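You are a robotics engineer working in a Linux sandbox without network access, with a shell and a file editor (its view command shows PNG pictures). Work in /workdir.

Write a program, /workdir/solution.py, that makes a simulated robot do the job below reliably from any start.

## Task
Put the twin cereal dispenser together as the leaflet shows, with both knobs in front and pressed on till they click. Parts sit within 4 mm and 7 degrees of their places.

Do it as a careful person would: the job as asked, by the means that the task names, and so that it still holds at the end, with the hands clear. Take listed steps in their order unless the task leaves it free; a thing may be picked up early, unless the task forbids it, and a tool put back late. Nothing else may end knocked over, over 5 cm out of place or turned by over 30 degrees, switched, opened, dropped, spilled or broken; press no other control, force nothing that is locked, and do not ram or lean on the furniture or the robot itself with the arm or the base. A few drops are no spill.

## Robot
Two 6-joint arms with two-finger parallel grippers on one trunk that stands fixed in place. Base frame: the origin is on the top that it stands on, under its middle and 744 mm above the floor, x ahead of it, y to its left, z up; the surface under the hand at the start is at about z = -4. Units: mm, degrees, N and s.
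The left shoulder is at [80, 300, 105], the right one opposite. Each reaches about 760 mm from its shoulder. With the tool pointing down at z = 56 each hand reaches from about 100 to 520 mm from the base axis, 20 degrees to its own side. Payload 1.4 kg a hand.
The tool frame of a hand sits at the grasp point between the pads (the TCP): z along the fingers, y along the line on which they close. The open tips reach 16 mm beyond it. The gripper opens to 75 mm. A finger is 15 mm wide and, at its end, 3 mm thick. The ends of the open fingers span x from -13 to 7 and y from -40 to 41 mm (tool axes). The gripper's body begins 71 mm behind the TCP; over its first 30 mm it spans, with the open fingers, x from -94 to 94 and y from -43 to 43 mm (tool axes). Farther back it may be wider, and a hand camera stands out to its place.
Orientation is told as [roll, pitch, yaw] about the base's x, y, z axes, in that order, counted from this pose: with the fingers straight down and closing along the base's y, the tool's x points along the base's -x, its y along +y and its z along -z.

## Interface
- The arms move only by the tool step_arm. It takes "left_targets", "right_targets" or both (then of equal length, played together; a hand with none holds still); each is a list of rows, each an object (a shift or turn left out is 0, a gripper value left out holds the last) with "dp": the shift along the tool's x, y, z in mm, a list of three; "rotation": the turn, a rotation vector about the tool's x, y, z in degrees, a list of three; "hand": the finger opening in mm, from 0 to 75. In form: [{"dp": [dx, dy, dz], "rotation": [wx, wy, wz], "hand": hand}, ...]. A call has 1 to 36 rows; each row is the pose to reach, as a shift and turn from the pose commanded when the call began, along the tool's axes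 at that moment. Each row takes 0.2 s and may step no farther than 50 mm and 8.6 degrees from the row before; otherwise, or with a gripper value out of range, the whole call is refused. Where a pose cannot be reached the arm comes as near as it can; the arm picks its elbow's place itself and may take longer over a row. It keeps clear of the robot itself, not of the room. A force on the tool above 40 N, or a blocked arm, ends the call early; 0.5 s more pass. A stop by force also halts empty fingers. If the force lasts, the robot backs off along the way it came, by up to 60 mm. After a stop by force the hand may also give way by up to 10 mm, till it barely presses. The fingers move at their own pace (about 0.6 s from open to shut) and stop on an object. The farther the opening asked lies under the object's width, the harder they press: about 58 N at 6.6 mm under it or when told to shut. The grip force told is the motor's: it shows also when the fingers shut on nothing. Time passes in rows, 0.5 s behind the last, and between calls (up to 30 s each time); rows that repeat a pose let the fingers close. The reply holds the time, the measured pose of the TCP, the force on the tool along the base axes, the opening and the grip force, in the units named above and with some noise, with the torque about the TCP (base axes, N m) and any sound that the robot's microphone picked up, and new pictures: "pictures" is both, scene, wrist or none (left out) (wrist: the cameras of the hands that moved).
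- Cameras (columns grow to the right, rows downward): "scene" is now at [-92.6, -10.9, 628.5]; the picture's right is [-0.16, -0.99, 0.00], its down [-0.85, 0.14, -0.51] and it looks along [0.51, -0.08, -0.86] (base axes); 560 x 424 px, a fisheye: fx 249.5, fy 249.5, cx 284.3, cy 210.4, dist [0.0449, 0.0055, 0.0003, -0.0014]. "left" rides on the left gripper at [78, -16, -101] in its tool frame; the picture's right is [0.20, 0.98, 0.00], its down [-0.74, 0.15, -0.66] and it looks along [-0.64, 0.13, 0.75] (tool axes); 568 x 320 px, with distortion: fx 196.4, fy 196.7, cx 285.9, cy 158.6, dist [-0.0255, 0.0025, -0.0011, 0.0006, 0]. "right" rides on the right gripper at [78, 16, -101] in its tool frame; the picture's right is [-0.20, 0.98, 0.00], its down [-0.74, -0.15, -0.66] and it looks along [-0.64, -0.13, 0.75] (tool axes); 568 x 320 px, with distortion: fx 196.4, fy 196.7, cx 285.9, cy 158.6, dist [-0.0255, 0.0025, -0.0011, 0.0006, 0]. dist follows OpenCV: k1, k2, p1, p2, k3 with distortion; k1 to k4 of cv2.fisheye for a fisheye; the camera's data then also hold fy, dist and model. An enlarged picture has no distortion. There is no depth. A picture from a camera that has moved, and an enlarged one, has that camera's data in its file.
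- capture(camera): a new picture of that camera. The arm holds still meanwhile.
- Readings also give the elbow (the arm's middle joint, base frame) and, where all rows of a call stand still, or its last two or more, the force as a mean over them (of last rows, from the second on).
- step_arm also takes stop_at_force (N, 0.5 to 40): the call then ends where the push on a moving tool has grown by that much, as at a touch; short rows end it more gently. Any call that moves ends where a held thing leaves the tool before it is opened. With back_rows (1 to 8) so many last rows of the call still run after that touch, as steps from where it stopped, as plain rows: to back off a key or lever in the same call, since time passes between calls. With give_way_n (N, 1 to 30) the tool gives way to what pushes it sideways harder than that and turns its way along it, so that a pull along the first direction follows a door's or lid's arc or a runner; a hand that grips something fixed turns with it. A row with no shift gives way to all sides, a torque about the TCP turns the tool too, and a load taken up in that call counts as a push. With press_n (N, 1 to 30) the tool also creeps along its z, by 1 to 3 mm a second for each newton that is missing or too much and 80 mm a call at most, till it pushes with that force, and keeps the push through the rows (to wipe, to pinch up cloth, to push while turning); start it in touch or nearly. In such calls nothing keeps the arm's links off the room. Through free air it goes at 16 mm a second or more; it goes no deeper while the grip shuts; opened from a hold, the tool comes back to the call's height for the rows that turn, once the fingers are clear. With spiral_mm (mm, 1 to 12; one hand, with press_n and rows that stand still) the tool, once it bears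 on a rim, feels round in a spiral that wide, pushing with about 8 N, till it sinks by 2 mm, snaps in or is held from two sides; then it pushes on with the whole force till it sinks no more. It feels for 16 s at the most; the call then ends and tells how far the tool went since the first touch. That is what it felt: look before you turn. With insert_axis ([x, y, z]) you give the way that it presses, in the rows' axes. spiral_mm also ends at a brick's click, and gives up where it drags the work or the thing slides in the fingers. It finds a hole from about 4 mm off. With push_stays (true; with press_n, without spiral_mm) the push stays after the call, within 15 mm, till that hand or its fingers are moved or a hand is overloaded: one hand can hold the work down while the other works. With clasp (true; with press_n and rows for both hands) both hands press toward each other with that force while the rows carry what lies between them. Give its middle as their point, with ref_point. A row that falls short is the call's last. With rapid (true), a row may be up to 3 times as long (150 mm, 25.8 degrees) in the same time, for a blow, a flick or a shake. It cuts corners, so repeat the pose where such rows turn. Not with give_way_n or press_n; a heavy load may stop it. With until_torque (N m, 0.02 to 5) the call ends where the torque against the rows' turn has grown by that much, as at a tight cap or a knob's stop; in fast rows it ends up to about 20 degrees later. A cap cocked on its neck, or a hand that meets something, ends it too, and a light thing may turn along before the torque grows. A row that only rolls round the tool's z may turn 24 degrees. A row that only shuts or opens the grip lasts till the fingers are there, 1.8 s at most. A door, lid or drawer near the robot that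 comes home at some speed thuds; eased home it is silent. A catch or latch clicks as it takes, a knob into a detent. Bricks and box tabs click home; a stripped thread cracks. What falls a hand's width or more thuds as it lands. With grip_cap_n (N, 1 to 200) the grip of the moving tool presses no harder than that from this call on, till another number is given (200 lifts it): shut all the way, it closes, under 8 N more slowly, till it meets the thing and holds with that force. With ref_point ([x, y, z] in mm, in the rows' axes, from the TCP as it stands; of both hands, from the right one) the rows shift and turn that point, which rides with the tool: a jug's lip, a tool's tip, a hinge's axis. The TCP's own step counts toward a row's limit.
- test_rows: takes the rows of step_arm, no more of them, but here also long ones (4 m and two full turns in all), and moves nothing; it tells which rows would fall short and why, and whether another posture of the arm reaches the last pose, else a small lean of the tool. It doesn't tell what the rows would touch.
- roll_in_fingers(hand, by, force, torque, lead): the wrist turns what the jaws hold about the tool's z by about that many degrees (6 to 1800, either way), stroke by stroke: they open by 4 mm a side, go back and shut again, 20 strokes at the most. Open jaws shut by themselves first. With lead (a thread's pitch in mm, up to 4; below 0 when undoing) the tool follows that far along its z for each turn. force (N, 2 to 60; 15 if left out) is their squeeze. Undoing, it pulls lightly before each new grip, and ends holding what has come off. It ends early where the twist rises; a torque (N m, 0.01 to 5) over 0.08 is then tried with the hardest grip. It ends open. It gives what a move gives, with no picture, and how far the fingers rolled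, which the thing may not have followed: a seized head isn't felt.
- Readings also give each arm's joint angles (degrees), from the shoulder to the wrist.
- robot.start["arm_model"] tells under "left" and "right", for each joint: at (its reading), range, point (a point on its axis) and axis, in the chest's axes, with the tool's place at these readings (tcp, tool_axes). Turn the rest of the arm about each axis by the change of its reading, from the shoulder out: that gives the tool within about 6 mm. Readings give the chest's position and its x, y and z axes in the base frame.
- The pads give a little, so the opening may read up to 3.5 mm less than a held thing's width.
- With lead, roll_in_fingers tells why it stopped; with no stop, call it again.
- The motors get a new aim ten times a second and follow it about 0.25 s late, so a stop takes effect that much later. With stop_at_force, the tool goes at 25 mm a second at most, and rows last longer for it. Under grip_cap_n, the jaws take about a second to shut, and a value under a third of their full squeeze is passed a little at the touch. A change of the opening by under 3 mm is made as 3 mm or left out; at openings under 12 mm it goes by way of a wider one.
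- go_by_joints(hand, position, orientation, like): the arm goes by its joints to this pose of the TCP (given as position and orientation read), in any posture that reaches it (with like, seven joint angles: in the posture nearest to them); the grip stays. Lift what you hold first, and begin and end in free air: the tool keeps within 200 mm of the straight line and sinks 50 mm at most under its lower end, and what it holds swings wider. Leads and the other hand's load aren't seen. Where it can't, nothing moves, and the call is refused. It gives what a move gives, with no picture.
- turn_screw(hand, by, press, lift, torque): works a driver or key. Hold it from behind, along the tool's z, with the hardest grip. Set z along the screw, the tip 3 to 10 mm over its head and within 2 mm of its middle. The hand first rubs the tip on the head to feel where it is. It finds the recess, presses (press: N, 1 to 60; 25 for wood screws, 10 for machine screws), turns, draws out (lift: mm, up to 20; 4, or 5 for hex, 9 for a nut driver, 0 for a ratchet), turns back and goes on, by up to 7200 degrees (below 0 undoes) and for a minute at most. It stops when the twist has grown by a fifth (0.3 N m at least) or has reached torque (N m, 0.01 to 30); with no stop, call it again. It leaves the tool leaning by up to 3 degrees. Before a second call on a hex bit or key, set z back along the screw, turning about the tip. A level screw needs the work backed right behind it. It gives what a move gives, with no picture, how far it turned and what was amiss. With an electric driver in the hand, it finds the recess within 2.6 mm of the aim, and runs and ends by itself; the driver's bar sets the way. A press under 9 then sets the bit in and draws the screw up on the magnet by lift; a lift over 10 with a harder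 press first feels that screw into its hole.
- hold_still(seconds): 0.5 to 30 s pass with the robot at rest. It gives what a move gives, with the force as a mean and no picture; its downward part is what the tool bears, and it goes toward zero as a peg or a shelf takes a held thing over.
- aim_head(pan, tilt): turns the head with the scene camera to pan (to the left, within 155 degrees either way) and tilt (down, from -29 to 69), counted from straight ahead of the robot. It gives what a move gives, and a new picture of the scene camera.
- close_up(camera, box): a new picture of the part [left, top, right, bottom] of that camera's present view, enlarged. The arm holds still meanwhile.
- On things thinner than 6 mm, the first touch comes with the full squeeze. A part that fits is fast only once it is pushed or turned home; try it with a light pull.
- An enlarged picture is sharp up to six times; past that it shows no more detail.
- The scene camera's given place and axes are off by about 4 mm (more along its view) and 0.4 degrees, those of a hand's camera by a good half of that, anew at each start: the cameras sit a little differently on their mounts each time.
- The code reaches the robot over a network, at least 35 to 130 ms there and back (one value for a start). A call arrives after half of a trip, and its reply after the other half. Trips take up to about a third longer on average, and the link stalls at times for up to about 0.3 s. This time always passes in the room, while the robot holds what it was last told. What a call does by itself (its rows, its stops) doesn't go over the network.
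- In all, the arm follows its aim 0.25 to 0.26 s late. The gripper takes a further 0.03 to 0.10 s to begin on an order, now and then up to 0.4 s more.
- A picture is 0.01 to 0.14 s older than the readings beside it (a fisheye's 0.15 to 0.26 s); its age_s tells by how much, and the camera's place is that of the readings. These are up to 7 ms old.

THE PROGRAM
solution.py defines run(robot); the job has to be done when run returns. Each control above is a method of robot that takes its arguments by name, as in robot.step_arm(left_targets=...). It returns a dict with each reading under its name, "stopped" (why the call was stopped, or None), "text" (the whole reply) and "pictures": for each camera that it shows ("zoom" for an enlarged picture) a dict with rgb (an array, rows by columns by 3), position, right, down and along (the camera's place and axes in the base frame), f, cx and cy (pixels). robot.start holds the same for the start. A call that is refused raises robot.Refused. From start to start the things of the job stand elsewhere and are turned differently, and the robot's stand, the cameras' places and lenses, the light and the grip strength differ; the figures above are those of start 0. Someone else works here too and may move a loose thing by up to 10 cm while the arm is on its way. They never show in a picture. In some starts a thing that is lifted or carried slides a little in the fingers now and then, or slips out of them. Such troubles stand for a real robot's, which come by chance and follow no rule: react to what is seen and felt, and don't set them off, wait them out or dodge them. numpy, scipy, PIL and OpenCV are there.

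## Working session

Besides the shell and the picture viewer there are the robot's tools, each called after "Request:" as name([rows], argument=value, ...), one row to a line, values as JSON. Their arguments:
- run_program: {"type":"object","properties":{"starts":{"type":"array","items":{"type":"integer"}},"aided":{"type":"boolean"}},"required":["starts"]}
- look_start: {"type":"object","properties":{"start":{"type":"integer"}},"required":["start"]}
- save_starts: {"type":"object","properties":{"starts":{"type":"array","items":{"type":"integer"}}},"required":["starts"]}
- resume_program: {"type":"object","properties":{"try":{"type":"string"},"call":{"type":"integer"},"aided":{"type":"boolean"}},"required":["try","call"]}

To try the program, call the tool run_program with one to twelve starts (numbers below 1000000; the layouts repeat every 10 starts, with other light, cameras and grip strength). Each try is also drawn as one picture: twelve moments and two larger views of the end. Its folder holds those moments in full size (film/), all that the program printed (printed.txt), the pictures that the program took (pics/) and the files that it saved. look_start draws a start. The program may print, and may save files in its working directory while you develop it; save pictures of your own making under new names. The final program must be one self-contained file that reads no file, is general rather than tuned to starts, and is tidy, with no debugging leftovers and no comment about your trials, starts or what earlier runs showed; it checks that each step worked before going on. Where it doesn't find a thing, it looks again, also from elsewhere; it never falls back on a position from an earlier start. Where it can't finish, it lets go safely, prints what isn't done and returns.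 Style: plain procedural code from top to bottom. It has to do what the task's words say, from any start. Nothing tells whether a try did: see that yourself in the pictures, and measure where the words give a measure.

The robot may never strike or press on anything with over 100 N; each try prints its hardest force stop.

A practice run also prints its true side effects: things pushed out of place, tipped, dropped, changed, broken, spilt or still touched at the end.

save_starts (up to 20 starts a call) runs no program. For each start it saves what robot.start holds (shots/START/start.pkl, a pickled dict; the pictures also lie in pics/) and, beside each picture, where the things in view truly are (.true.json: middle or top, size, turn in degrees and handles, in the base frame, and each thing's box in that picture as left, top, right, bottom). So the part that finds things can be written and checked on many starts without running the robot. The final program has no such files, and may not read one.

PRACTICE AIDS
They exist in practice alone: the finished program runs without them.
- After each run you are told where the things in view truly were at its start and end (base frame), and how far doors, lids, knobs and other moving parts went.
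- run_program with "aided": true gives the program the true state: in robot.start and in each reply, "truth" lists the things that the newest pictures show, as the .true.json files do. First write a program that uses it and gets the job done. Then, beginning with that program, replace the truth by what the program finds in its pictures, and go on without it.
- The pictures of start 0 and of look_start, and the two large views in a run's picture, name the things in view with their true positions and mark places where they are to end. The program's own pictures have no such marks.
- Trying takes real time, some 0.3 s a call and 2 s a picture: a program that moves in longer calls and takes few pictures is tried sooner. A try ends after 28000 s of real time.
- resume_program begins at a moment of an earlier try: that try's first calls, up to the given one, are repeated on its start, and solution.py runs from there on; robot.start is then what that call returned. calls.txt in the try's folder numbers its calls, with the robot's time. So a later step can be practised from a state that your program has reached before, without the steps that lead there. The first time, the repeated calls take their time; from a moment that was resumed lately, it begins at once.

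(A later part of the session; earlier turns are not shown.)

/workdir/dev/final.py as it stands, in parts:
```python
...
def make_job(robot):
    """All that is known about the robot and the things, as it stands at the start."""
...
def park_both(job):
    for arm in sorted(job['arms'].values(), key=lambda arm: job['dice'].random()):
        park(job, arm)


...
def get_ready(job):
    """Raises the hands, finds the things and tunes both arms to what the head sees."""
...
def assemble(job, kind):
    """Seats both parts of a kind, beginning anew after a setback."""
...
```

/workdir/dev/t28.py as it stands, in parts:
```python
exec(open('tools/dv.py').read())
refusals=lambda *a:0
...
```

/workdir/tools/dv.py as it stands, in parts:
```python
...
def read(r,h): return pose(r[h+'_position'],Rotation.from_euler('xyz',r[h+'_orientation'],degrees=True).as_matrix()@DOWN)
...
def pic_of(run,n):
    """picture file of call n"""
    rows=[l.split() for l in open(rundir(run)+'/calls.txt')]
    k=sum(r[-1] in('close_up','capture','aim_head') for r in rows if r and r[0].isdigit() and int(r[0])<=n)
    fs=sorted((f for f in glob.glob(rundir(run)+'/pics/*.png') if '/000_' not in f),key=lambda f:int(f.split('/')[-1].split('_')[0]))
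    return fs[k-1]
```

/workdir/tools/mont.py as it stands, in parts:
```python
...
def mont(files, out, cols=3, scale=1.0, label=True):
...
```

View /workdir/runs/034_start301/film.png

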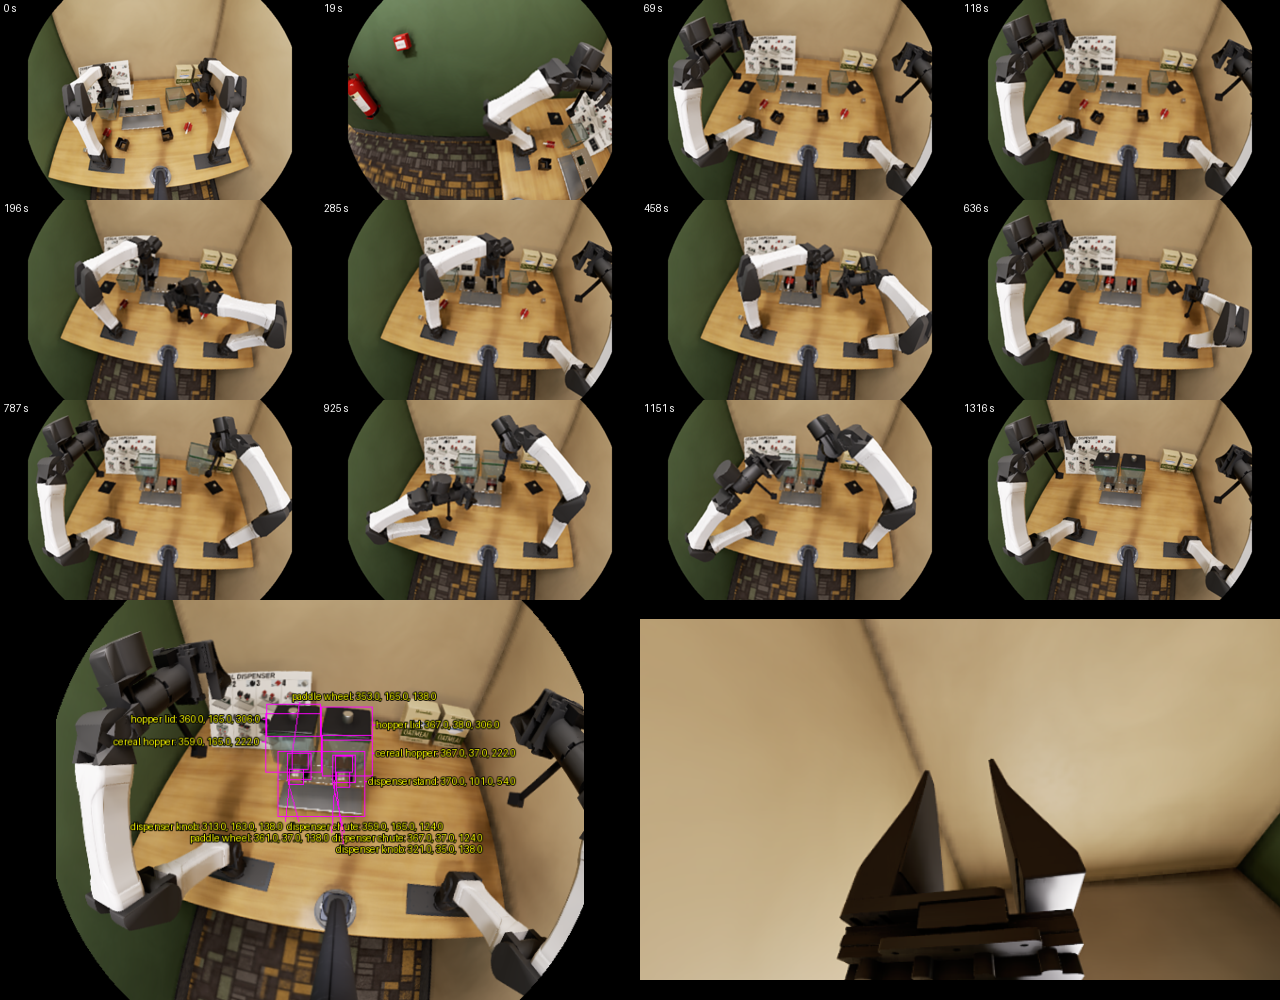

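Request:
run_program(starts=[410,411,412,413,414,415,416,417,418,419])

```text
start 410: the program ran to its end; ended at 1098 s after 867 calls; force stops 0; side effects: none; picture: runs/035_start410/film.png
truly, at the start (base frame, mm): dispenser stand middle [381.0, 75.0, 48.0], turned -99.0 degrees; dispenser chute middle [241.0, 307.0, 22.0], turned -138.0 degrees; paddle wheel middle [259.0, 401.0, 12.0], turned -76.0 degrees; cereal hopper middle [442.0, 312.0, 66.0], turned -94.0 degrees; hopper lid middle [459.0, 490.0, 8.0], turned -101.0 degrees; dispenser chute middle [140.0, 16.0, 22.0], turned -61.0 degrees; paddle wheel middle [222.0, -106.0, 12.0], turned -116.0 degrees; cereal hopper middle [389.0, -148.0, 66.0], turned -110.0 degrees; hopper lid middle [394.0, -343.0, 8.0], turned -85.0 degrees; dispenser knob middle [306.0, 492.0, 8.0], turned -114.0 degrees; dispenser knob middle [233.0, -220.0, 8.0], turned -130.0 degrees; oatmeal box middle [639.0, -340.0, 76.0], turned -102.0 degrees; oatmeal box middle [609.0, -487.0, 76.0], turned -102.0 degrees; cereal dispenser leaflet middle [694.0, 391.0, 124.0], turned -100.0 degrees
truly, at the end (base frame, mm): dispenser stand middle [382.0, 75.0, 48.0], turned -99.0 degrees; dispenser chute middle [384.0, 140.0, 117.0], turned -99.0 degrees; paddle wheel middle [378.0, 141.0, 131.0], turned -99.0 degrees; cereal hopper middle [385.0, 141.0, 215.0], turned -99.0 degrees; hopper lid middle [385.0, 140.0, 300.0], turned -99.0 degrees; dispenser chute middle [365.0, 13.0, 117.0], turned -99.0 degrees; paddle wheel middle [359.0, 14.0, 131.0], turned -99.0 degrees; cereal hopper middle [365.0, 13.0, 215.0], turned -99.0 degrees; hopper lid middle [365.0, 14.0, 300.0], turned -99.0 degrees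; dispenser knob middle [339.0, 147.0, 131.0], turned -99.0 degrees; dispenser knob middle [319.0, 20.0, 131.0], turned -99.0 degrees
Trying again: a chute is not where it was.

start 411: the program ran to its end; ended at 981 s after 714 calls; force stops 0; side effects: none; picture: runs/035_start411/film.png
truly, at the start (base frame, mm): dispenser stand middle [370.0, 101.0, 51.0], turned -86.0 degrees; dispenser chute middle [172.0, 202.0, 26.0], turned -105.0 degrees; paddle wheel middle [248.0, 323.0, 16.0], turned -106.0 degrees; cereal hopper middle [398.0, 322.0, 70.0], turned -88.0 degrees; hopper lid middle [380.0, 520.0, 11.0], turned -95.0 degrees; dispenser chute middle [226.0, -50.0, 26.0], turned -79.0 degrees; paddle wheel middle [269.0, -184.0, 16.0], turned -116.0 degrees; cereal hopper middle [451.0, -122.0, 70.0], turned -84.0 degrees; hopper lid middle [517.0, -274.0, 11.0], turned -57.0 degrees; dispenser knob middle [128.0, 442.0, 11.0], turned -88.0 degrees; dispenser knob middle [393.0, -330.0, 11.0], turned -89.0 degrees; cereal dispenser leaflet middle [634.0, 403.0, 127.0], turned -87.0 degrees; oatmeal box middle [733.0, -233.0, 80.0], turned -88.0 degrees; oatmeal box middle [739.0, -383.0, 80.0], turned -88.0 degrees
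truly, at the end (base frame, mm): dispenser stand middle [370.0, 101.0, 51.0], turned -86.0 degrees; dispenser chute middle [359.0, 165.0, 121.0], turned -86.0 degrees; paddle wheel middle [353.0, 165.0, 135.0], turned -87.0 degrees; cereal hopper middle [360.0, 165.0, 219.0], turned -86.0 degrees; hopper lid middle [359.0, 165.0, 303.0], turned -87.0 degrees; dispenser chute middle [367.0, 37.0, 121.0], turned -86.0 degrees; paddle wheel middle [361.0, 36.0, 135.0], turned -86.0 degrees; cereal hopper middle [367.0, 37.0, 219.0], turned -87.0 degrees; hopper lid middle [367.0, 38.0, 303.0], turned -87.0 degrees; dispenser knob middle [313.0, 162.0, 135.0], turned -87.0 degrees; dispenser knob middle [321.0, 34.0, 135.0], turned -86.0 degrees
Trying again: a knob is not where it was.

start 412: the program ran to its end; ended at 1071 s after 907 calls; force stops 0; side effects: none; picture: runs/035_start412/film.png
truly, at the start (base frame, mm): dispenser stand middle [383.0, 61.0, 55.0], turned -96.0 degrees; dispenser chute middle [233.0, 219.0, 29.0], turned -79.0 degrees; paddle wheel middle [359.0, 329.0, 19.0], turned -69.0 degrees; cereal hopper middle [528.0, 256.0, 73.0], turned -116.0 degrees; hopper lid middle [548.0, 442.0, 15.0], turned -130.0 degrees; dispenser chute middle [189.0, -77.0, 29.0], turned -110.0 degrees; paddle wheel middle [154.0, -149.0, 19.0], turned -103.0 degrees; cereal hopper middle [363.0, -174.0, 73.0], turned -115.0 degrees; hopper lid middle [314.0, -322.0, 15.0], turned -101.0 degrees; dispenser knob middle [350.0, 422.0, 15.0], turned -102.0 degrees; dispenser knob middle [114.0, -204.0, 15.0], turned -94.0 degrees; oatmeal box middle [637.0, -375.0, 83.0], turned -105.0 degrees; oatmeal box middle [598.0, -520.0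, 83.0], turned -105.0 degrees; cereal dispenser leaflet middle [741.0, 307.0, 131.0], turned -102.0 degrees
truly, at the end (base frame, mm): dispenser stand middle [383.0, 61.0, 55.0], turned -96.0 degrees; dispenser chute middle [383.0, 126.0, 124.0], turned -97.0 degrees; paddle wheel middle [377.0, 126.0, 138.0], turned -97.0 degrees; cereal hopper middle [383.0, 125.0, 222.0], turned -97.0 degrees; hopper lid middle [383.0, 125.0, 307.0], turned -97.0 degrees; dispenser chute middle [369.0, -2.0, 124.0], turned -96.0 degrees; paddle wheel middle [363.0, -1.0, 138.0], turned -96.0 degrees; cereal hopper middle [369.0, -1.0, 222.0], turned -96.0 degrees; hopper lid middle [369.0, 0.0, 307.0], turned -96.0 degrees; dispenser knob middle [323.0, 3.0, 138.0], turned -96.0 degrees; dispenser knob middle [337.0, 131.0, 138.0], turned -97.0 degrees
Trying again: the left arm stopped: out of reach.

start 413: the simulator could not run this start; take another

start 414: the simulator could not run this start; take another

start 415: the program ran to its end; ended at 1182 s after 1120 calls; force stops 0; side effects: none; picture: runs/035_start415/film.png
truly, at the start (base frame, mm): dispenser stand middle [399.0, 96.0, 54.0], turned -77.0 degrees; dispenser chute middle [170.0, 224.0, 28.0], turned -108.0 degrees; paddle wheel middle [203.0, 334.0, 18.0], turned -88.0 degrees; cereal hopper middle [390.0, 318.0, 72.0], turned -73.0 degrees; hopper lid middle [359.0, 466.0, 14.0], turned -59.0 degrees; dispenser chute middle [246.0, -1.0, 28.0], turned -104.0 degrees; paddle wheel middle [243.0, -167.0, 18.0], turned -64.0 degrees; cereal hopper middle [450.0, -134.0, 72.0], turned -77.0 degrees; hopper lid middle [529.0, -263.0, 14.0], turned -74.0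 degrees; dispenser knob middle [182.0, 461.0, 13.0], turned -92.0 degrees; dispenser knob middle [265.0, -244.0, 13.0], turned -79.0 degrees; cereal dispenser leaflet middle [580.0, 472.0, 130.0], turned -77.0 degrees; oatmeal box middle [763.0, -218.0, 82.0], turned -81.0 degrees; oatmeal box middle [787.0, -366.0, 82.0], turned -81.0 degrees
truly, at the end (base frame, mm): dispenser stand middle [399.0, 96.0, 54.0], turned -77.0 degrees; dispenser chute middle [377.0, 157.0, 123.0], turned -77.0 degrees; paddle wheel middle [371.0, 157.0, 137.0], turned -77.0 degrees; cereal hopper middle [378.0, 158.0, 221.0], turned -77.0 degrees; hopper lid middle [378.0, 158.0, 306.0], turned -77.0 degrees; dispenser chute middle [407.0, 33.0, 123.0], turned -77.0 degrees; paddle wheel middle [401.0, 31.0, 137.0], turned -77.0 degrees; cereal hopper middle [407.0, 34.0, 221.0], turned -76.0 degrees; hopper lid middle [408.0, 33.0, 306.0], turned -77.0 degrees; dispenser knob middle [332.0, 148.0, 137.0], turned -77.0 degrees; dispenser knob middle [362.0, 22.0, 137.0], turned -77.0 degrees
Trying again: a knob is not where it was.
Trying again: a knob is not where it was.

start 416: the program ran to its end; ended at 1179 s after 907 calls; force stops 0; side effects: none; picture: runs/035_start416/film.png
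truly, at the start (base frame, mm): dispenser stand middle [410.0, 60.0, 52.0], turned -103.0 degrees; dispenser chute middle [289.0, 212.0, 26.0], turned -133.0 degrees; paddle wheel middle [229.0, 370.0, 16.0], turned -110.0 degrees; cereal hopper middle [465.0, 280.0, 70.0], turned -95.0 degrees; hopper lid middle [524.0, 464.0, 12.0], turned -108.0 degrees; dispenser chute middle [186.0, -85.0, 26.0], turned -55.0 degrees; paddle wheel middle [281.0, -162.0, 16.0], turned -124.0 degrees; cereal hopper middle [430.0, -169.0, 70.0], turned -110.0 degrees; hopper lid middle [339.0, -338.0, 12.0], turned -78.0 degrees; dispenser knob middle [381.0, 493.0, 12.0], turned -105.0 degrees; dispenser knob middle [173.0, -264.0, 12.0], turned -98.0 degrees; oatmeal box middle [668.0, -346.0, 80.0], turned -101.0 degrees; oatmeal box middle [639.0, -493.0, 80.0], turned -101.0 degrees; cereal dispenser leaflet middle [700.0, 330.0, 128.0], turned -103.0 degrees
truly, at the end (base frame, mm): dispenser stand middle [410.0, 60.0, 52.0], turned -103.0 degrees; dispenser chute middle [418.0, 124.0, 121.0], turned -103.0 degrees; paddle wheel middle [411.0, 126.0, 135.0], turned -104.0 degrees; cereal hopper middle [418.0, 125.0, 219.0], turned -104.0 degrees; hopper lid middle [419.0, 125.0, 304.0], turned -104.0 degrees; dispenser chute middle [388.0, 0.0, 121.0], turned -103.0 degrees; paddle wheel middle [382.0, 2.0, 135.0], turned -103.0 degrees; cereal hopper middle [389.0, 0.0, 219.0], turned -103.0 degrees; hopper lid middle [389.0, 1.0, 304.0], turned -103.0 degrees; dispenser knob middle [373.0, 135.0, 135.0], turned -104.0 degrees; dispenser knob middle [343.0, 11.0, 135.0], turned -103.0 degrees
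Trying again: the right arm stopped: stopped in row 1 (right hand): the held thing left the tool; the commanded pose is now the measured one.
Trying again: the right arm stopped: stopped in row 5 (right hand): the held thing left the tool; the commanded pose is now the measured one.

start 417: the program ran to its end; ended at 1002 s after 679 calls; force stops 0; side effects: none; picture: runs/035_start417/film.png
truly, at the start (base frame, mm): dispenser stand middle [382.0, 61.0, 48.0], turned -104.0 degrees; dispenser chute middle [201.0, 240.0, 22.0], turned -132.0 degrees; paddle wheel middle [318.0, 347.0, 12.0], turned -98.0 degrees; cereal hopper middle [446.0, 271.0, 66.0], turned -103.0 degrees; hopper lid middle [475.0, 455.0, 8.0], turned -111.0 degrees; dispenser chute middle [230.0, -123.0, 22.0], turned -50.0 degrees; paddle wheel middle [211.0, -215.0, 12.0], turned -84.0 degrees; cereal hopper middle [430.0, -174.0, 66.0], turned -109.0 degrees; hopper lid middle [394.0, -357.0, 8.0], turned -122.0 degrees; dispenser knob middle [368.0, 426.0, 7.0], turned -92.0 degrees; dispenser knob middle [224.0, -306.0, 7.0], turned -125.0 degrees; oatmeal box middle [666.0, -344.0, 76.0], turned -99.0 degrees; oatmeal box middle [643.0, -492.0, 76.0], turned -99.0 degrees
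truly, at the end (base frame, mm): dispenser stand middle [382.0, 61.0, 48.0], turned -104.0 degrees; dispenser chute middle [391.0, 126.0, 117.0], turned -104.0 degrees; paddle wheel middle [385.0, 126.0, 131.0], turned -104.0 degrees; cereal hopper middle [391.0, 126.0, 215.0], turned -104.0 degrees; hopper lid middle [392.0, 126.0, 300.0], turned -104.0 degrees; dispenser chute middle [360.0, 1.0, 117.0], turned -104.0 degrees; paddle wheel middle [354.0, 3.0, 131.0], turned -104.0 degrees; cereal hopper middle [360.0, 1.0, 215.0], turned -104.0 degrees; hopper lid middle [359.0, 1.0, 300.0], turned -104.0 degrees; dispenser knob middle [346.0, 136.0, 131.0], turned -104.0 degrees; dispenser knob middle [315.0, 13.0, 131.0], turned -104.0 degrees
Trying again: a chute is not where it was.

start 418: the program ran to its end; ended at 2862 s after 2111 calls; force stops 0; side effects: none; picture: runs/035_start418/film.png
truly, at the start (base frame, mm): dispenser stand middle [380.0, 36.0, 53.0], turned -100.0 degrees; dispenser chute middle [357.0, 251.0, 27.0], turned -123.0 degrees; paddle wheel middle [225.0, 333.0, 17.0], turned -94.0 degrees; cereal hopper middle [497.0, 258.0, 71.0], turned -111.0 degrees; hopper lid middle [533.0, 425.0, 13.0], turned -94.0 degrees; dispenser chute middle [323.0, -166.0, 27.0], turned -121.0 degrees; paddle wheel middle [138.0, -113.0, 17.0], turned -115.0 degrees; cereal hopper middle [463.0, -211.0, 71.0], turned -108.0 degrees; hopper lid middle [286.0, -360.0, 13.0], turned -132.0 degrees; dispenser knob middle [425.0, 466.0, 13.0], turned -68.0 degrees; dispenser knob middle [233.0, -224.0, 13.0], turned -77.0 degrees; oatmeal box middle [623.0, -393.0, 81.0], turned -105.0 degrees; oatmeal box middle [584.0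, -538.0, 81.0], turned -105.0 degrees
truly, at the end (base frame, mm): 
Trying again: a chute is not where it was.
Trying again: the dispenser is not where it was.
Trying again: the dispenser is not where it was.
Trying again: the knob does not go in.
Trying again: the right arm stopped: stopped in row 27 (right hand): the held thing left the tool; the commanded pose is now the measured one.
Trying again: there is no free way for the right arm.
Trying again: there is no free way for the right arm.
Trying again: something is in the way of the right arm.
Trying again: there is no free way for the right arm.
Trying again: there is no free way for the right arm.
Trying again: there is no free way for the right arm.
Trying again: the right arm stopped: stopped in row 17 (right hand): the held thing left the tool; the commanded pose is now the measured one.
Trying again: a hopper lay so that no hand could take it.
Trying again: a hopper lay so that no hand could take it.
Trying again: a hopper lay so that no hand could take it.
Trying again: a hopper lay so that no hand could take it.
Trying again: a hopper lay so that no hand could take it.
Not done: the hoppers, lids, as a hopper could not be seated.

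start 419: the program ran to its end; ended at 1137 s after 1009 calls; force stops 0; side effects: none; picture: runs/035_start419/film.png
truly, at the start (base frame, mm): dispenser stand middle [391.0, 188.0, 53.0], turned -86.0 degrees; dispenser chute middle [161.0, 310.0, 28.0], turned -84.0 degrees; paddle wheel middle [223.0, 415.0, 18.0], turned -69.0 degrees; cereal hopper middle [377.0, 408.0, 72.0], turned -78.0 degrees; hopper lid middle [364.0, 608.0, 13.0], turned -128.0 degrees; dispenser chute middle [127.0, 39.0, 28.0], turned -61.0 degrees; paddle wheel middle [192.0, -97.0, 18.0], turned -89.0 degrees; cereal hopper middle [387.0, -34.0, 72.0], turned -85.0 degrees; hopper lid middle [365.0, -169.0, 13.0], turned -91.0 degrees; dispenser knob middle [188.0, 527.0, 13.0], turned -56.0 degrees; dispenser knob middle [266.0, -185.0, 13.0], turned -67.0 degrees; oatmeal box middle [694.0, -302.0, 82.0], turned -87.0 degrees; oatmeal box middle [685.0, -152.0, 82.0], turned -87.0 degrees; cereal dispenser leaflet middle [589.0, 461.0, 129.0], turned -81.0 degrees
truly, at the end (base frame, mm): dispenser stand middle [391.0, 188.0, 53.0], turned -86.0 degrees; dispenser chute middle [379.0, 252.0, 123.0], turned -86.0 degrees; paddle wheel middle [373.0, 251.0, 137.0], turned -86.0 degrees; cereal hopper middle [380.0, 252.0, 221.0], turned -86.0 degrees; hopper lid middle [379.0, 253.0, 305.0], turned -86.0 degrees; dispenser chute middle [388.0, 125.0, 123.0], turned -86.0 degrees; paddle wheel middle [382.0, 124.0, 137.0], turned -86.0 degrees; cereal hopper middle [388.0, 124.0, 221.0], turned -86.0 degrees; hopper lid middle [389.0, 125.0, 305.0], turned -86.0 degrees; dispenser knob middle [333.0, 249.0, 137.0], turned -86.0 degrees; dispenser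 knob middle [342.0, 121.0, 137.0], turned -86.0 degrees
```

View /workdir/runs/035_start418/film.png

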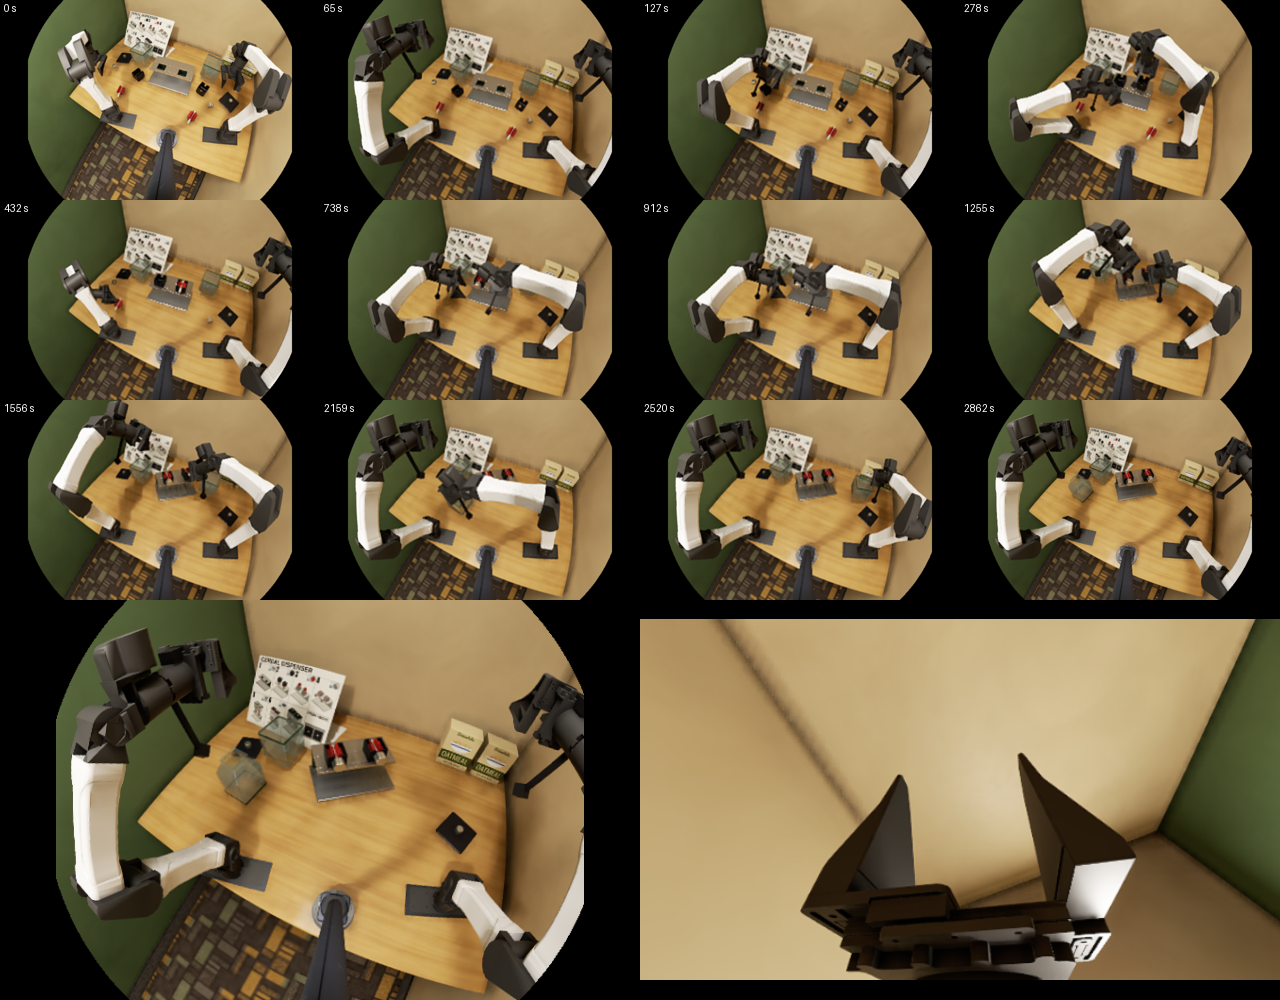

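```bash
cd /workdir; ls runs/035_start418; ls runs/035_start418/film; ls runs/035_start418/pics | wc -l; head -5 runs/035_start418/calls.txt; cat runs/035_start418/printed.txt | wc; df -h /workdir | tail -1
```

```text
calls.txt
film
film.png
pics
printed.txt
solution.py
00_0s.png
01_65s.png
02_127s.png
03_278s.png
04_432s.png
05_738s.png
06_912s.png
07_1255s.png
08_1556s.png
09_2159s.png
10_2520s.png
11_2862s.png
1510
1 2.5 s aim_head
2 2.5 s capture
3 5.7 s aim_head
4 5.7 s capture
5 10.4 s step_arm
     18     225    1144
/dev/vda        252G   17G   66G  20% /
```

```bash
cd /workdir; python3 - <<'E'
rows=[l.split() for l in open('runs/035_start418/calls.txt')]
out=[];prev=None
for r in rows:
    if not r or not r[0].isdigit(): continue
    t=float(r[1])
    if 480<t<1000:
        c={'step_arm':'s','close_up':'z','capture':'c','test_rows':'t','hold_still':'H','go_by_joints':'G'}.get(r[3],r[3])
        out.append((int(r[0]),t,c))
for i in range(0,len(out),25):
    print(out[i][0],out[i][1],''.join(o[2] for o in out[i:i+25]))
print([ (r[0],r[1]) for r in rows if r and r[-1]=='hold_still'])
E
ls runs/035_start418/pics | sed -n 600,606p; cat tools/mont.py
```

```text
303 480.2 ssczzsczzsczzssszzzsszzzz
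328 511.9 zzztszcszszsszssszzzszzzs
353 554.2 sczzsczzsssssssssssszzzss
378 590.4 zzzzzzttttttttttttttttttt
403 594.9 ttttttttttttttttttttttttt
428 598.1 ttttttttttttttttttttttttt
453 601.8 tttttttszcszszsszscssssss
478 641.3 sszzzzzzttsszcszszsszssss
503 684.8 zzzszzzsssssssszzzssssscz
528 715.8 zssssssssczzssssssssczzss
553 756.5 ssssssczzsssczzsczzsssszz
578 787.4 zsssssczzssssczzssssczzsc
603 821.1 zzsszzzssczzsczzsczzsszzz
628 847.2 ssssczzsczzsczzsszzzsczzs
653 873.4 czzsszzzsczzssczzsczzsssz
678 898.4 zzssssczzssczzsczzsssssss
703 928.6 sssssssszzzHttttttttttttt
728 947.8 ttttttttttttttttttttsscss
753 969.0 ssssssszzzzzzzzzzzz
[('70', '129.6'), ('714', '945.4'), ('835', '1109.1'), ('1121', '1462.0'), ('1150', '1476.5'), ('1321', '1687.5'), ('1478', '1800.5'), ('1597', '1922.3'), ('1651', '2048.6'), ('1761', '2152.2'), ('1878', '2329.8'), ('2002', '2562.2'), ('2075', '2749.4'), ('2084', '2778.2'), ('2093', '2806.6'), ('2102', '2834.6'), ('2111', '2861.9')]
180_zoom.png
1816_right.json
1816_right.png
1818_right.json
1818_right.png
1820_right.json
1820_right.png
import sys, numpy as np
from PIL import Image, ImageDraw
def mont(files, out, cols=3, scale=1.0, label=True):
    ims=[Image.open(f).convert('RGB') if isinstance(f,str) else Image.fromarray(f) for f in files]
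    ims=[im.resize((int(im.width*scale),int(im.height*scale)),Image.LANCZOS) for im in ims]
    w=max(i.width for i in ims);h=max(i.height for i in ims)
    rows=(len(ims)+cols-1)//cols
    M=Image.new('RGB',(w*cols,h*rows))
    d=ImageDraw.Draw(M)
    for k,im in enumerate(ims):
        M.paste(im,((k%cols)*w,(k//cols)*h))
        if label: d.text(((k%cols)*w+3,(k//cols)*h+3),'/'.join(files[k].split('/')[-3:]) if isinstance(files[k],str) else str(k),fill=(0,255,255))
    M.save(out)
if __name__=='__main__':
    mont(sys.argv[4:],sys.argv[1],int(sys.argv[2]),float(sys.argv[3]))
```

```bash
cd /workdir; P=runs/035_start418/pics; python3 tools/mont.py v/a.png 3 0.62 $(for n in 503 504 505 507 508 509 518 519 520 526 527 528; do ls $P/${n}_*.png; done)
```

```text
ls: cannot access 'runs/035_start418/pics/503_*.png': No such file or directory
ls: cannot access 'runs/035_start418/pics/505_*.png': No such file or directory
ls: cannot access 'runs/035_start418/pics/507_*.png': No such file or directory
ls: cannot access 'runs/035_start418/pics/508_*.png': No such file or directory
ls: cannot access 'runs/035_start418/pics/518_*.png': No such file or directory
ls: cannot access 'runs/035_start418/pics/519_*.png': No such file or directory
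ls: cannot access 'runs/035_start418/pics/520_*.png': No such file or directory
ls: cannot access 'runs/035_start418/pics/527_*.png': No such file or directory
ls: cannot access 'runs/035_start418/pics/528_*.png': No such file or directory
```

View /workdir/v/a.png

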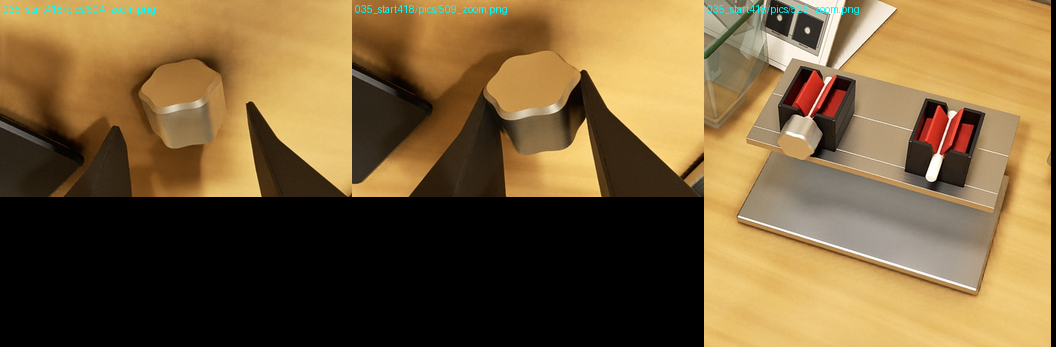

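```bash
cd /workdir; cat > dev/p1.py <<'E'
exec(open('tools/dv.py').read())
run=tuple(int(x) for x in sys.argv[1].split(','))
ns=[int(x) for x in sys.argv[4:]]
ims=[]
for n in ns:
    im=Image.open(pic_of(run,n)).convert('RGB');s=float(sys.argv[3])*min(568/im.width,400/im.height)
    a=np.array(im.resize((int(im.width*s),int(im.height*s)),Image.LANCZOS));a=(255*(a/255)**.75).astype(np.uint8)
    cv2.putText(a,str(n),(20,16),0,.5,(0,255,0));ims.append(a)
mont(ims,'v/a.png',int(sys.argv[2]),label=False)
E
python3 dev/p1.py 35,418 3 0.75 503 504 505 507 508 509 518 519 520 526 527 528
```

```text
(no output)
```

View /workdir/v/a.png

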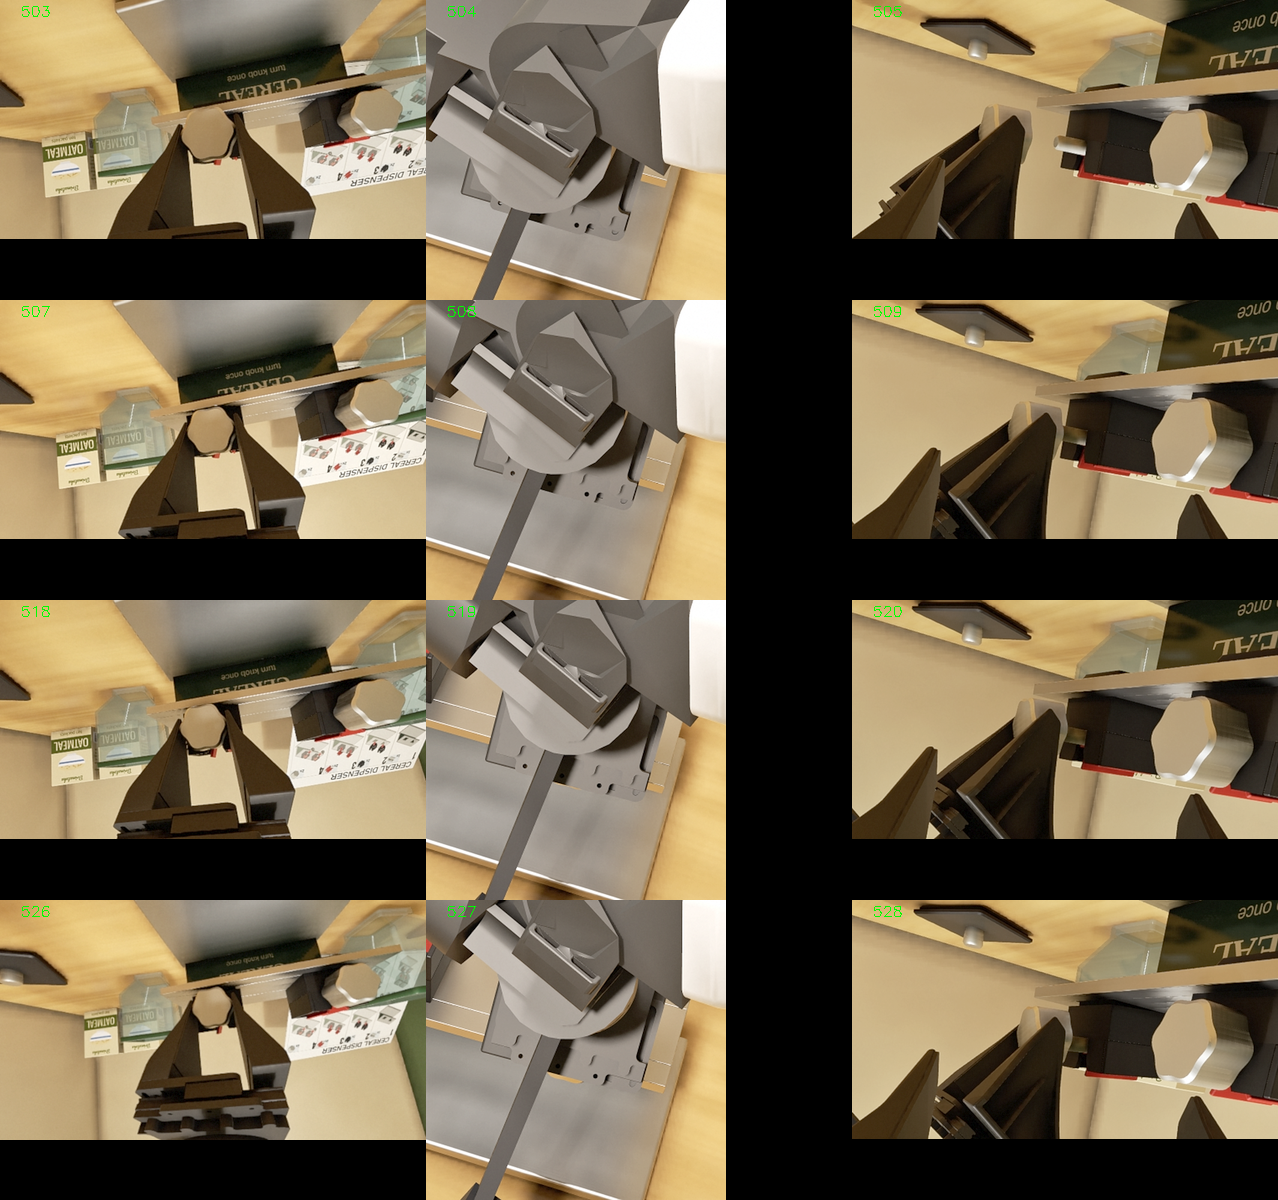

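```bash
cd /workdir; python3 - <<'E'
rows=[l.split() for l in open('runs/035_start418/calls.txt')]
s=''
for r in rows:
    if r and r[0].isdigit() and 486<=int(r[0])<=714:
        c={'step_arm':'s','close_up':'z','capture':'c','test_rows':'t','hold_still':'H','go_by_joints':'G'}.get(r[3],r[3])
        s+=(' %s:'%r[0] if c in 'zc' and s[-1:] not in 'zc' else '')+c
print(s)
E
python3 dev/p1.py 35,418 4 0.56 539 550 561 567 571 578 586 593 600 605 610 615 619 623 627 634 646 660 678 691 711 712 713
```

```text
ttss 490:zcs 493:zs 495:zss 498:zssss 503:zzzs 507:zzzssssssss 518:zzzsssss 526:czzssssssss 537:czzssssssss 548:czzssssssss 559:czzsss 565:czzs 569:czzssss 576:zzzsssss 584:czzssss 591:czzssss 598:czzs 602:czzss 607:zzzss 612:czzs 616:czzs 620:czzss 625:zzzssss 632:czzs 636:czzs 640:czzss 645:zzzs 649:czzs 653:czzss 658:zzzs 662:czzss 667:czzs 671:czzsss 677:zzzssss 684:czzss 689:czzs 693:czzsssssssssssssss 711:zzzH
```

View /workdir/v/a.png

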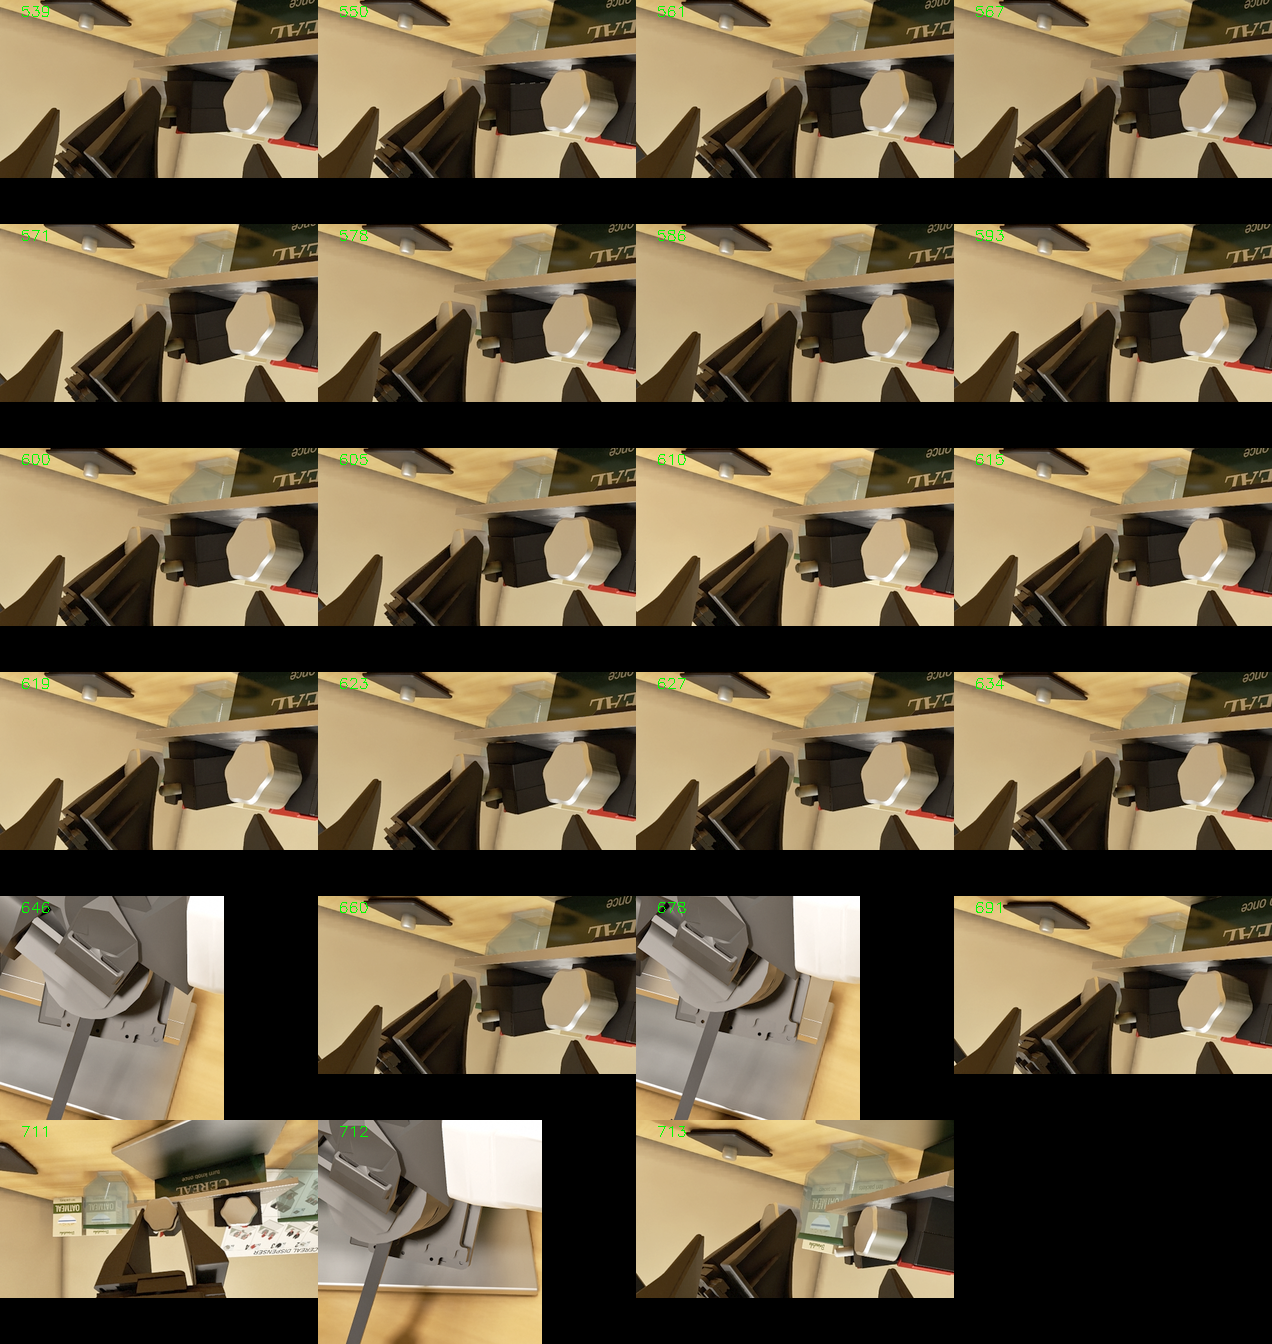

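```bash
cd /workdir; cat dev/m0.py; cat > dev/m10.py <<'E'
def dev_run(robot):
    job=make_job(robot);get_ready(job)
    for kind in ('chute','wheel','knob'): assemble(job,kind)
    park_both(job)
E
tools/mk.sh dev/m10.py; cat src/d_fit.py
```

```text
def dev_run(robot): final_run(robot)

# ---------------------------------------------------------------- fitting shapes to pictures

def make_frame(T, parent=None, shape=None):
    return {'T': T, 'parent': parent, 'shape': shape}


def lineage(frame):
    return [] if frame is None else [frame] + lineage(frame['parent'])


def where(frame):
    return np.eye(4) if frame is None else where(frame['parent']) @ frame['T']


def attach(frame, parent):
    frame.update(T=inv(where(parent)) @ where(frame), parent=parent)


def told_pose(picture):
    axes = np.c_[picture['right'], picture['down'], picture['along']]
    return pose(picture['position'], Rotation.from_matrix(axes).as_matrix())


def make_view(picture, camera):
    """A picture with its camera's frame and its slopes of brightness and colour."""
    rgb = cv2.GaussianBlur(np.asarray(picture['rgb'], np.float32), (0, 0), 0.9)
    mixed = rgb @ np.float32([[0.33, 0.7, 0.35], [0.34, -0.7, 0.35], [0.33, 0, -0.7]])
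    level = 8 * (cv2.GaussianBlur(mixed[..., 0], (0, 0), 6)[..., None] + 25)
    slopes = [cv2.Sobel(mixed, cv2.CV_32F, *order) / level for order in ((1, 0), (0, 1))]
    return dict(picture, camera=camera, smooth=rgb, slopes=slopes, size=np.array(rgb.shape[1::-1]))


def project(view, points):
    """Pixels of points given in the world."""
    p = apply(inv(where(view['camera'])), points)
    xy = p[..., :2] / np.maximum(p[..., 2:], 1.0)
    r = np.maximum(norm(xy, axis=-1, keepdims=True), 1e-9)
    if view.get('model') == 'fisheye':
        a = np.arctan(r)
        xy = xy * a * np.polyval(list(view['dist'])[::-1] + [1], a * a) / r
    elif 'dist' in view:
        k1, k2, p1, p2, k3 = view['dist']
        r2, skew = np.minimum(r * r, 5), np.array([p2, p1])
        xy = xy * (np.polyval([k3, k2, k1, 1], r2) + 2 * (np.clip(xy, -3, 3) @ skew)[..., None]) + r2 * skew
    return xy * [view['f'], view.get('fy', view['f'])] + [view['cx'], view['cy']]


def in_picture(view, pixels, border=3):
    return ((pixels > border) & (pixels < view['size'] - 1 - border)).all(-1)


def hidden(frame, points, eye, grown):
    """Which points the frame's shape, grown by so much, hides from the eye."""
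    back = inv(where(frame))
    points, eye = apply(back, points), apply(back, eye)
    result = np.zeros(len(points), bool)
    for solid in (frame['shape']['solids'][k] for k in frame['shape']['opaque']):
        start = points @ solid[:, :3].T + solid[:, 3] - grown
        rate = (eye - points) @ solid[:, :3].T + 1e-9
        enters = np.where(rate < 0, -start / rate, 0).max(1, initial=0)
        leaves = np.where(rate > 0, -start / rate, 1).min(1, initial=1)
        result |= enters < leaves
    return result


def visible_edges(view, frame, blockers=()):
    """Edge samples in view: world points, pixels, outward normals, and which form an outline."""
    shape, T = frame['shape'], where(frame)
    eye = where(view['camera'])[:3, 3]
    sight = apply(inv(T), eye) - shape['point']
    front1, front2 = (shape['n1'] * sight).sum(1) > 0, (shape['n2'] * sight).sum(1) > 0
    sharp = (shape['n1'] * shape['n2']).sum(1) < 0.82
    chosen = np.flatnonzero((front1 != front2) | (front1 & sharp))
    points = apply(T, shape['point'][chosen])
    pixels = project(view, points)
    run = project(view, points + 0.1 * shape['tangent'][chosen] @ T[:3, :3].T) - pixels
    length = norm(run, axis=1) + 1e-9
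    normals = run[:, ::-1] * [1, -1] / length[:, None]
    outward = project(view, points + 0.1 * (shape['n1'] + shape['n2'])[chosen] @ T[:3, :3].T) - pixels
    normals *= np.where((outward * normals).sum(1) < 0, -1, 1)[:, None]
    keep = in_picture(view, pixels) & (length > 0.03 * view['f'] / norm(points - eye, axis=1))
    keep &= ~hidden(frame, points, eye, -0.2)
    for other in blockers:
        if other is not frame:
            keep[keep] = ~hidden(other, points[keep], eye, other['shape'].get('grown', -0.2))
    return points[keep], pixels[keep], normals[keep], (front1 != front2)[chosen][keep]


def sample(image, pixels):
    pixels = pixels.astype(np.float32)
    return cv2.remap(image, pixels[..., 0], pixels[..., 1], cv2.INTER_LINEAR)


def edges_nearby(view, pixels, normals, reach, count=5):
    """Offsets and strengths of the clearest edges that cross each normal."""
    steps = np.arange(-reach, reach + 1)
    line = pixels[:, None] + steps[:, None] * normals[:, None]
    tangents = normals[:, ::-1] * [1, -1]
    gx, gy = (np.mean([sample(slope, line + s * tangents[:, None]) for s in (-2, 0, 2)], axis=0)
              for slope in view['slopes'])
    nx, ny = normals.T[..., None, None]
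    across, lengthwise = norm(gx * nx + gy * ny, axis=2), norm(gx * ny - gy * nx, axis=2)
    before, here, after = across[:, :-2], across[:, 1:-1], across[:, 2:]
    bend = np.maximum(2 * here - before - after, 1e-9)
    power = np.clip(np.minimum(here - 1.5 * lengthwise[:, 1:-1], 4 * bend), 0, None)
    power = power * ((here > before) & (here >= after))
    best = np.argsort(-power, axis=1)[:, :count]
    power = np.take_along_axis(power, best, 1)
    places = np.take_along_axis(steps[1:-1] + np.clip((after - before) / (2 * bend), -1, 1), best, 1)
    return places, 0.7 * power ** 2 / (power ** 2 + 0.012 ** 2) + 0.3 * power / (power + 0.06)


def pixel_rates(view, frame, points, pixels, free):
    """How the pixels move with each free coordinate, per unit of its spread."""
    per_mm = np.stack([(project(view, points + 0.01 * axis) - pixels) * 100 for axis in np.eye(3)], axis=2)
    columns = []
    for loose, spread in free:
        sign = sum(f is loose for f in lineage(frame)) - sum(f is loose for f in lineage(view['camera']))
        T = where(loose)
        shifts = np.broadcast_to(T[:3, :3], (len(points), 3, 3))
        turns = np.radians(np.cross(T[:3, :3].T, (points - T[:3, 3])[:, None])).transpose(0, 2, 1)
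        columns.append(sign * per_mm @ np.concatenate([shifts, turns], axis=2) @ spread)
    return np.concatenate(columns, axis=2)


def precision(view, points):
    """How many pixels an edge at each point may be off, through the picture and through the shape."""
    return np.hypot(0.5, 0.3 * view['f'] / apply(inv(where(view['camera'])), points)[:, 2:])


def gather_edges(views, frames, free, blockers, width):
    """For all samples: rates, offsets and strengths of edges nearby, in units of their precision."""
    rows = []
    for view, (index, frame) in itertools.product(views, enumerate(frames)):
        points, pixels, normals, outline = visible_edges(view, frame, blockers)
        if len(points) < 4:
            continue
        rates = np.einsum('na,nak->nk', normals, pixel_rates(view, frame, points, pixels, free))
        unit = precision(view, points)
        reach = np.percentile(width * norm(rates, axis=1) + 4 * unit[:, 0], 80)
        places, strength = edges_nearby(view, pixels, normals, int(np.clip(reach, 5, 70)))
        weight = np.where(outline, 1.0, 0.6) * frame['shape']['spacing'] / 12
        rows.append((rates / unit, places / unit, strength, weight, np.full(len(points), index)))
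    return [np.concatenate(column) for column in zip(*rows)]


def settle_on_edges(edges, here, guesses, blur):
    """Draws each guess to the edges near it, ever more sharply; gives the best one."""
    rates, places, strength, weight, _ = edges
    for sigma in np.r_[np.geomspace(max(blur, 1.2), 1.2, 9), 1.2, 1.2]:
        shift = (guesses - here) @ rates.T
        match = strength * np.exp(-0.5 * ((places - shift[..., None]) / sigma) ** 2)
        share = match ** 2 / (0.03 + (match ** 2).sum(2, keepdims=True)) * (weight[:, None] * 1.2 / sigma)
        stiffness = (rates.T * share.sum(2)[:, None]) @ rates
        pull = (share * places).sum(2) @ rates + stiffness @ here
        stiffness += np.eye(len(here))
        guesses = np.linalg.solve(stiffness, pull[..., None])[..., 0]
    best = np.argmax(3 * match.max(2) @ weight - 0.5 * (guesses ** 2).sum(1))
    return guesses[best], match[best].max(1), stiffness[best]


def fit(views, frames, free, blockers=(), tries=40):
    """Moves the free frames, each within its spread, till the shapes' edges lie on the pictures'.

    Gives the share of each shape's visible edges that were found, and each free frame's covariance.
    """
    free = [(frame, np.diag(spread) if np.ndim(spread) == 1 else spread) for frame, spread in free]
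    origins = [frame['T'] for frame, _ in free]
    here = np.zeros(6 * len(free))
    for width, count in ((2.5, tries), (0.6, tries // 3), (0.0, 0)) if tries else ((0.0, 0),):
        edges = gather_edges(views, frames, free, blockers, width)
        if not edges:
            return np.zeros(len(frames)), [spread @ spread.T for _, spread in free]
        guesses = here + 0.4 * width * np.random.default_rng(count).normal(size=(count + 1, len(here)))
        guesses[0] = here
        blur = 0.2 * width * np.median(norm(edges[0], axis=1))
        here, match, stiffness = settle_on_edges(edges, here, guesses, blur)
        for (frame, spread), origin, change in zip(free, origins, here.reshape(-1, 6)):
            frame['T'] = moved(origin, spread @ change)
    weight, index = edges[3:]
    found = np.bincount(index, weight * match, len(frames)) / (np.bincount(index, weight, len(frames)) + 0.5)
    left = np.linalg.inv(stiffness).reshape(len(free), 6, len(free), 6)
    return found, [spread @ left[k, :, k] @ spread.T for k, (_, spread) in enumerate(free)]
```

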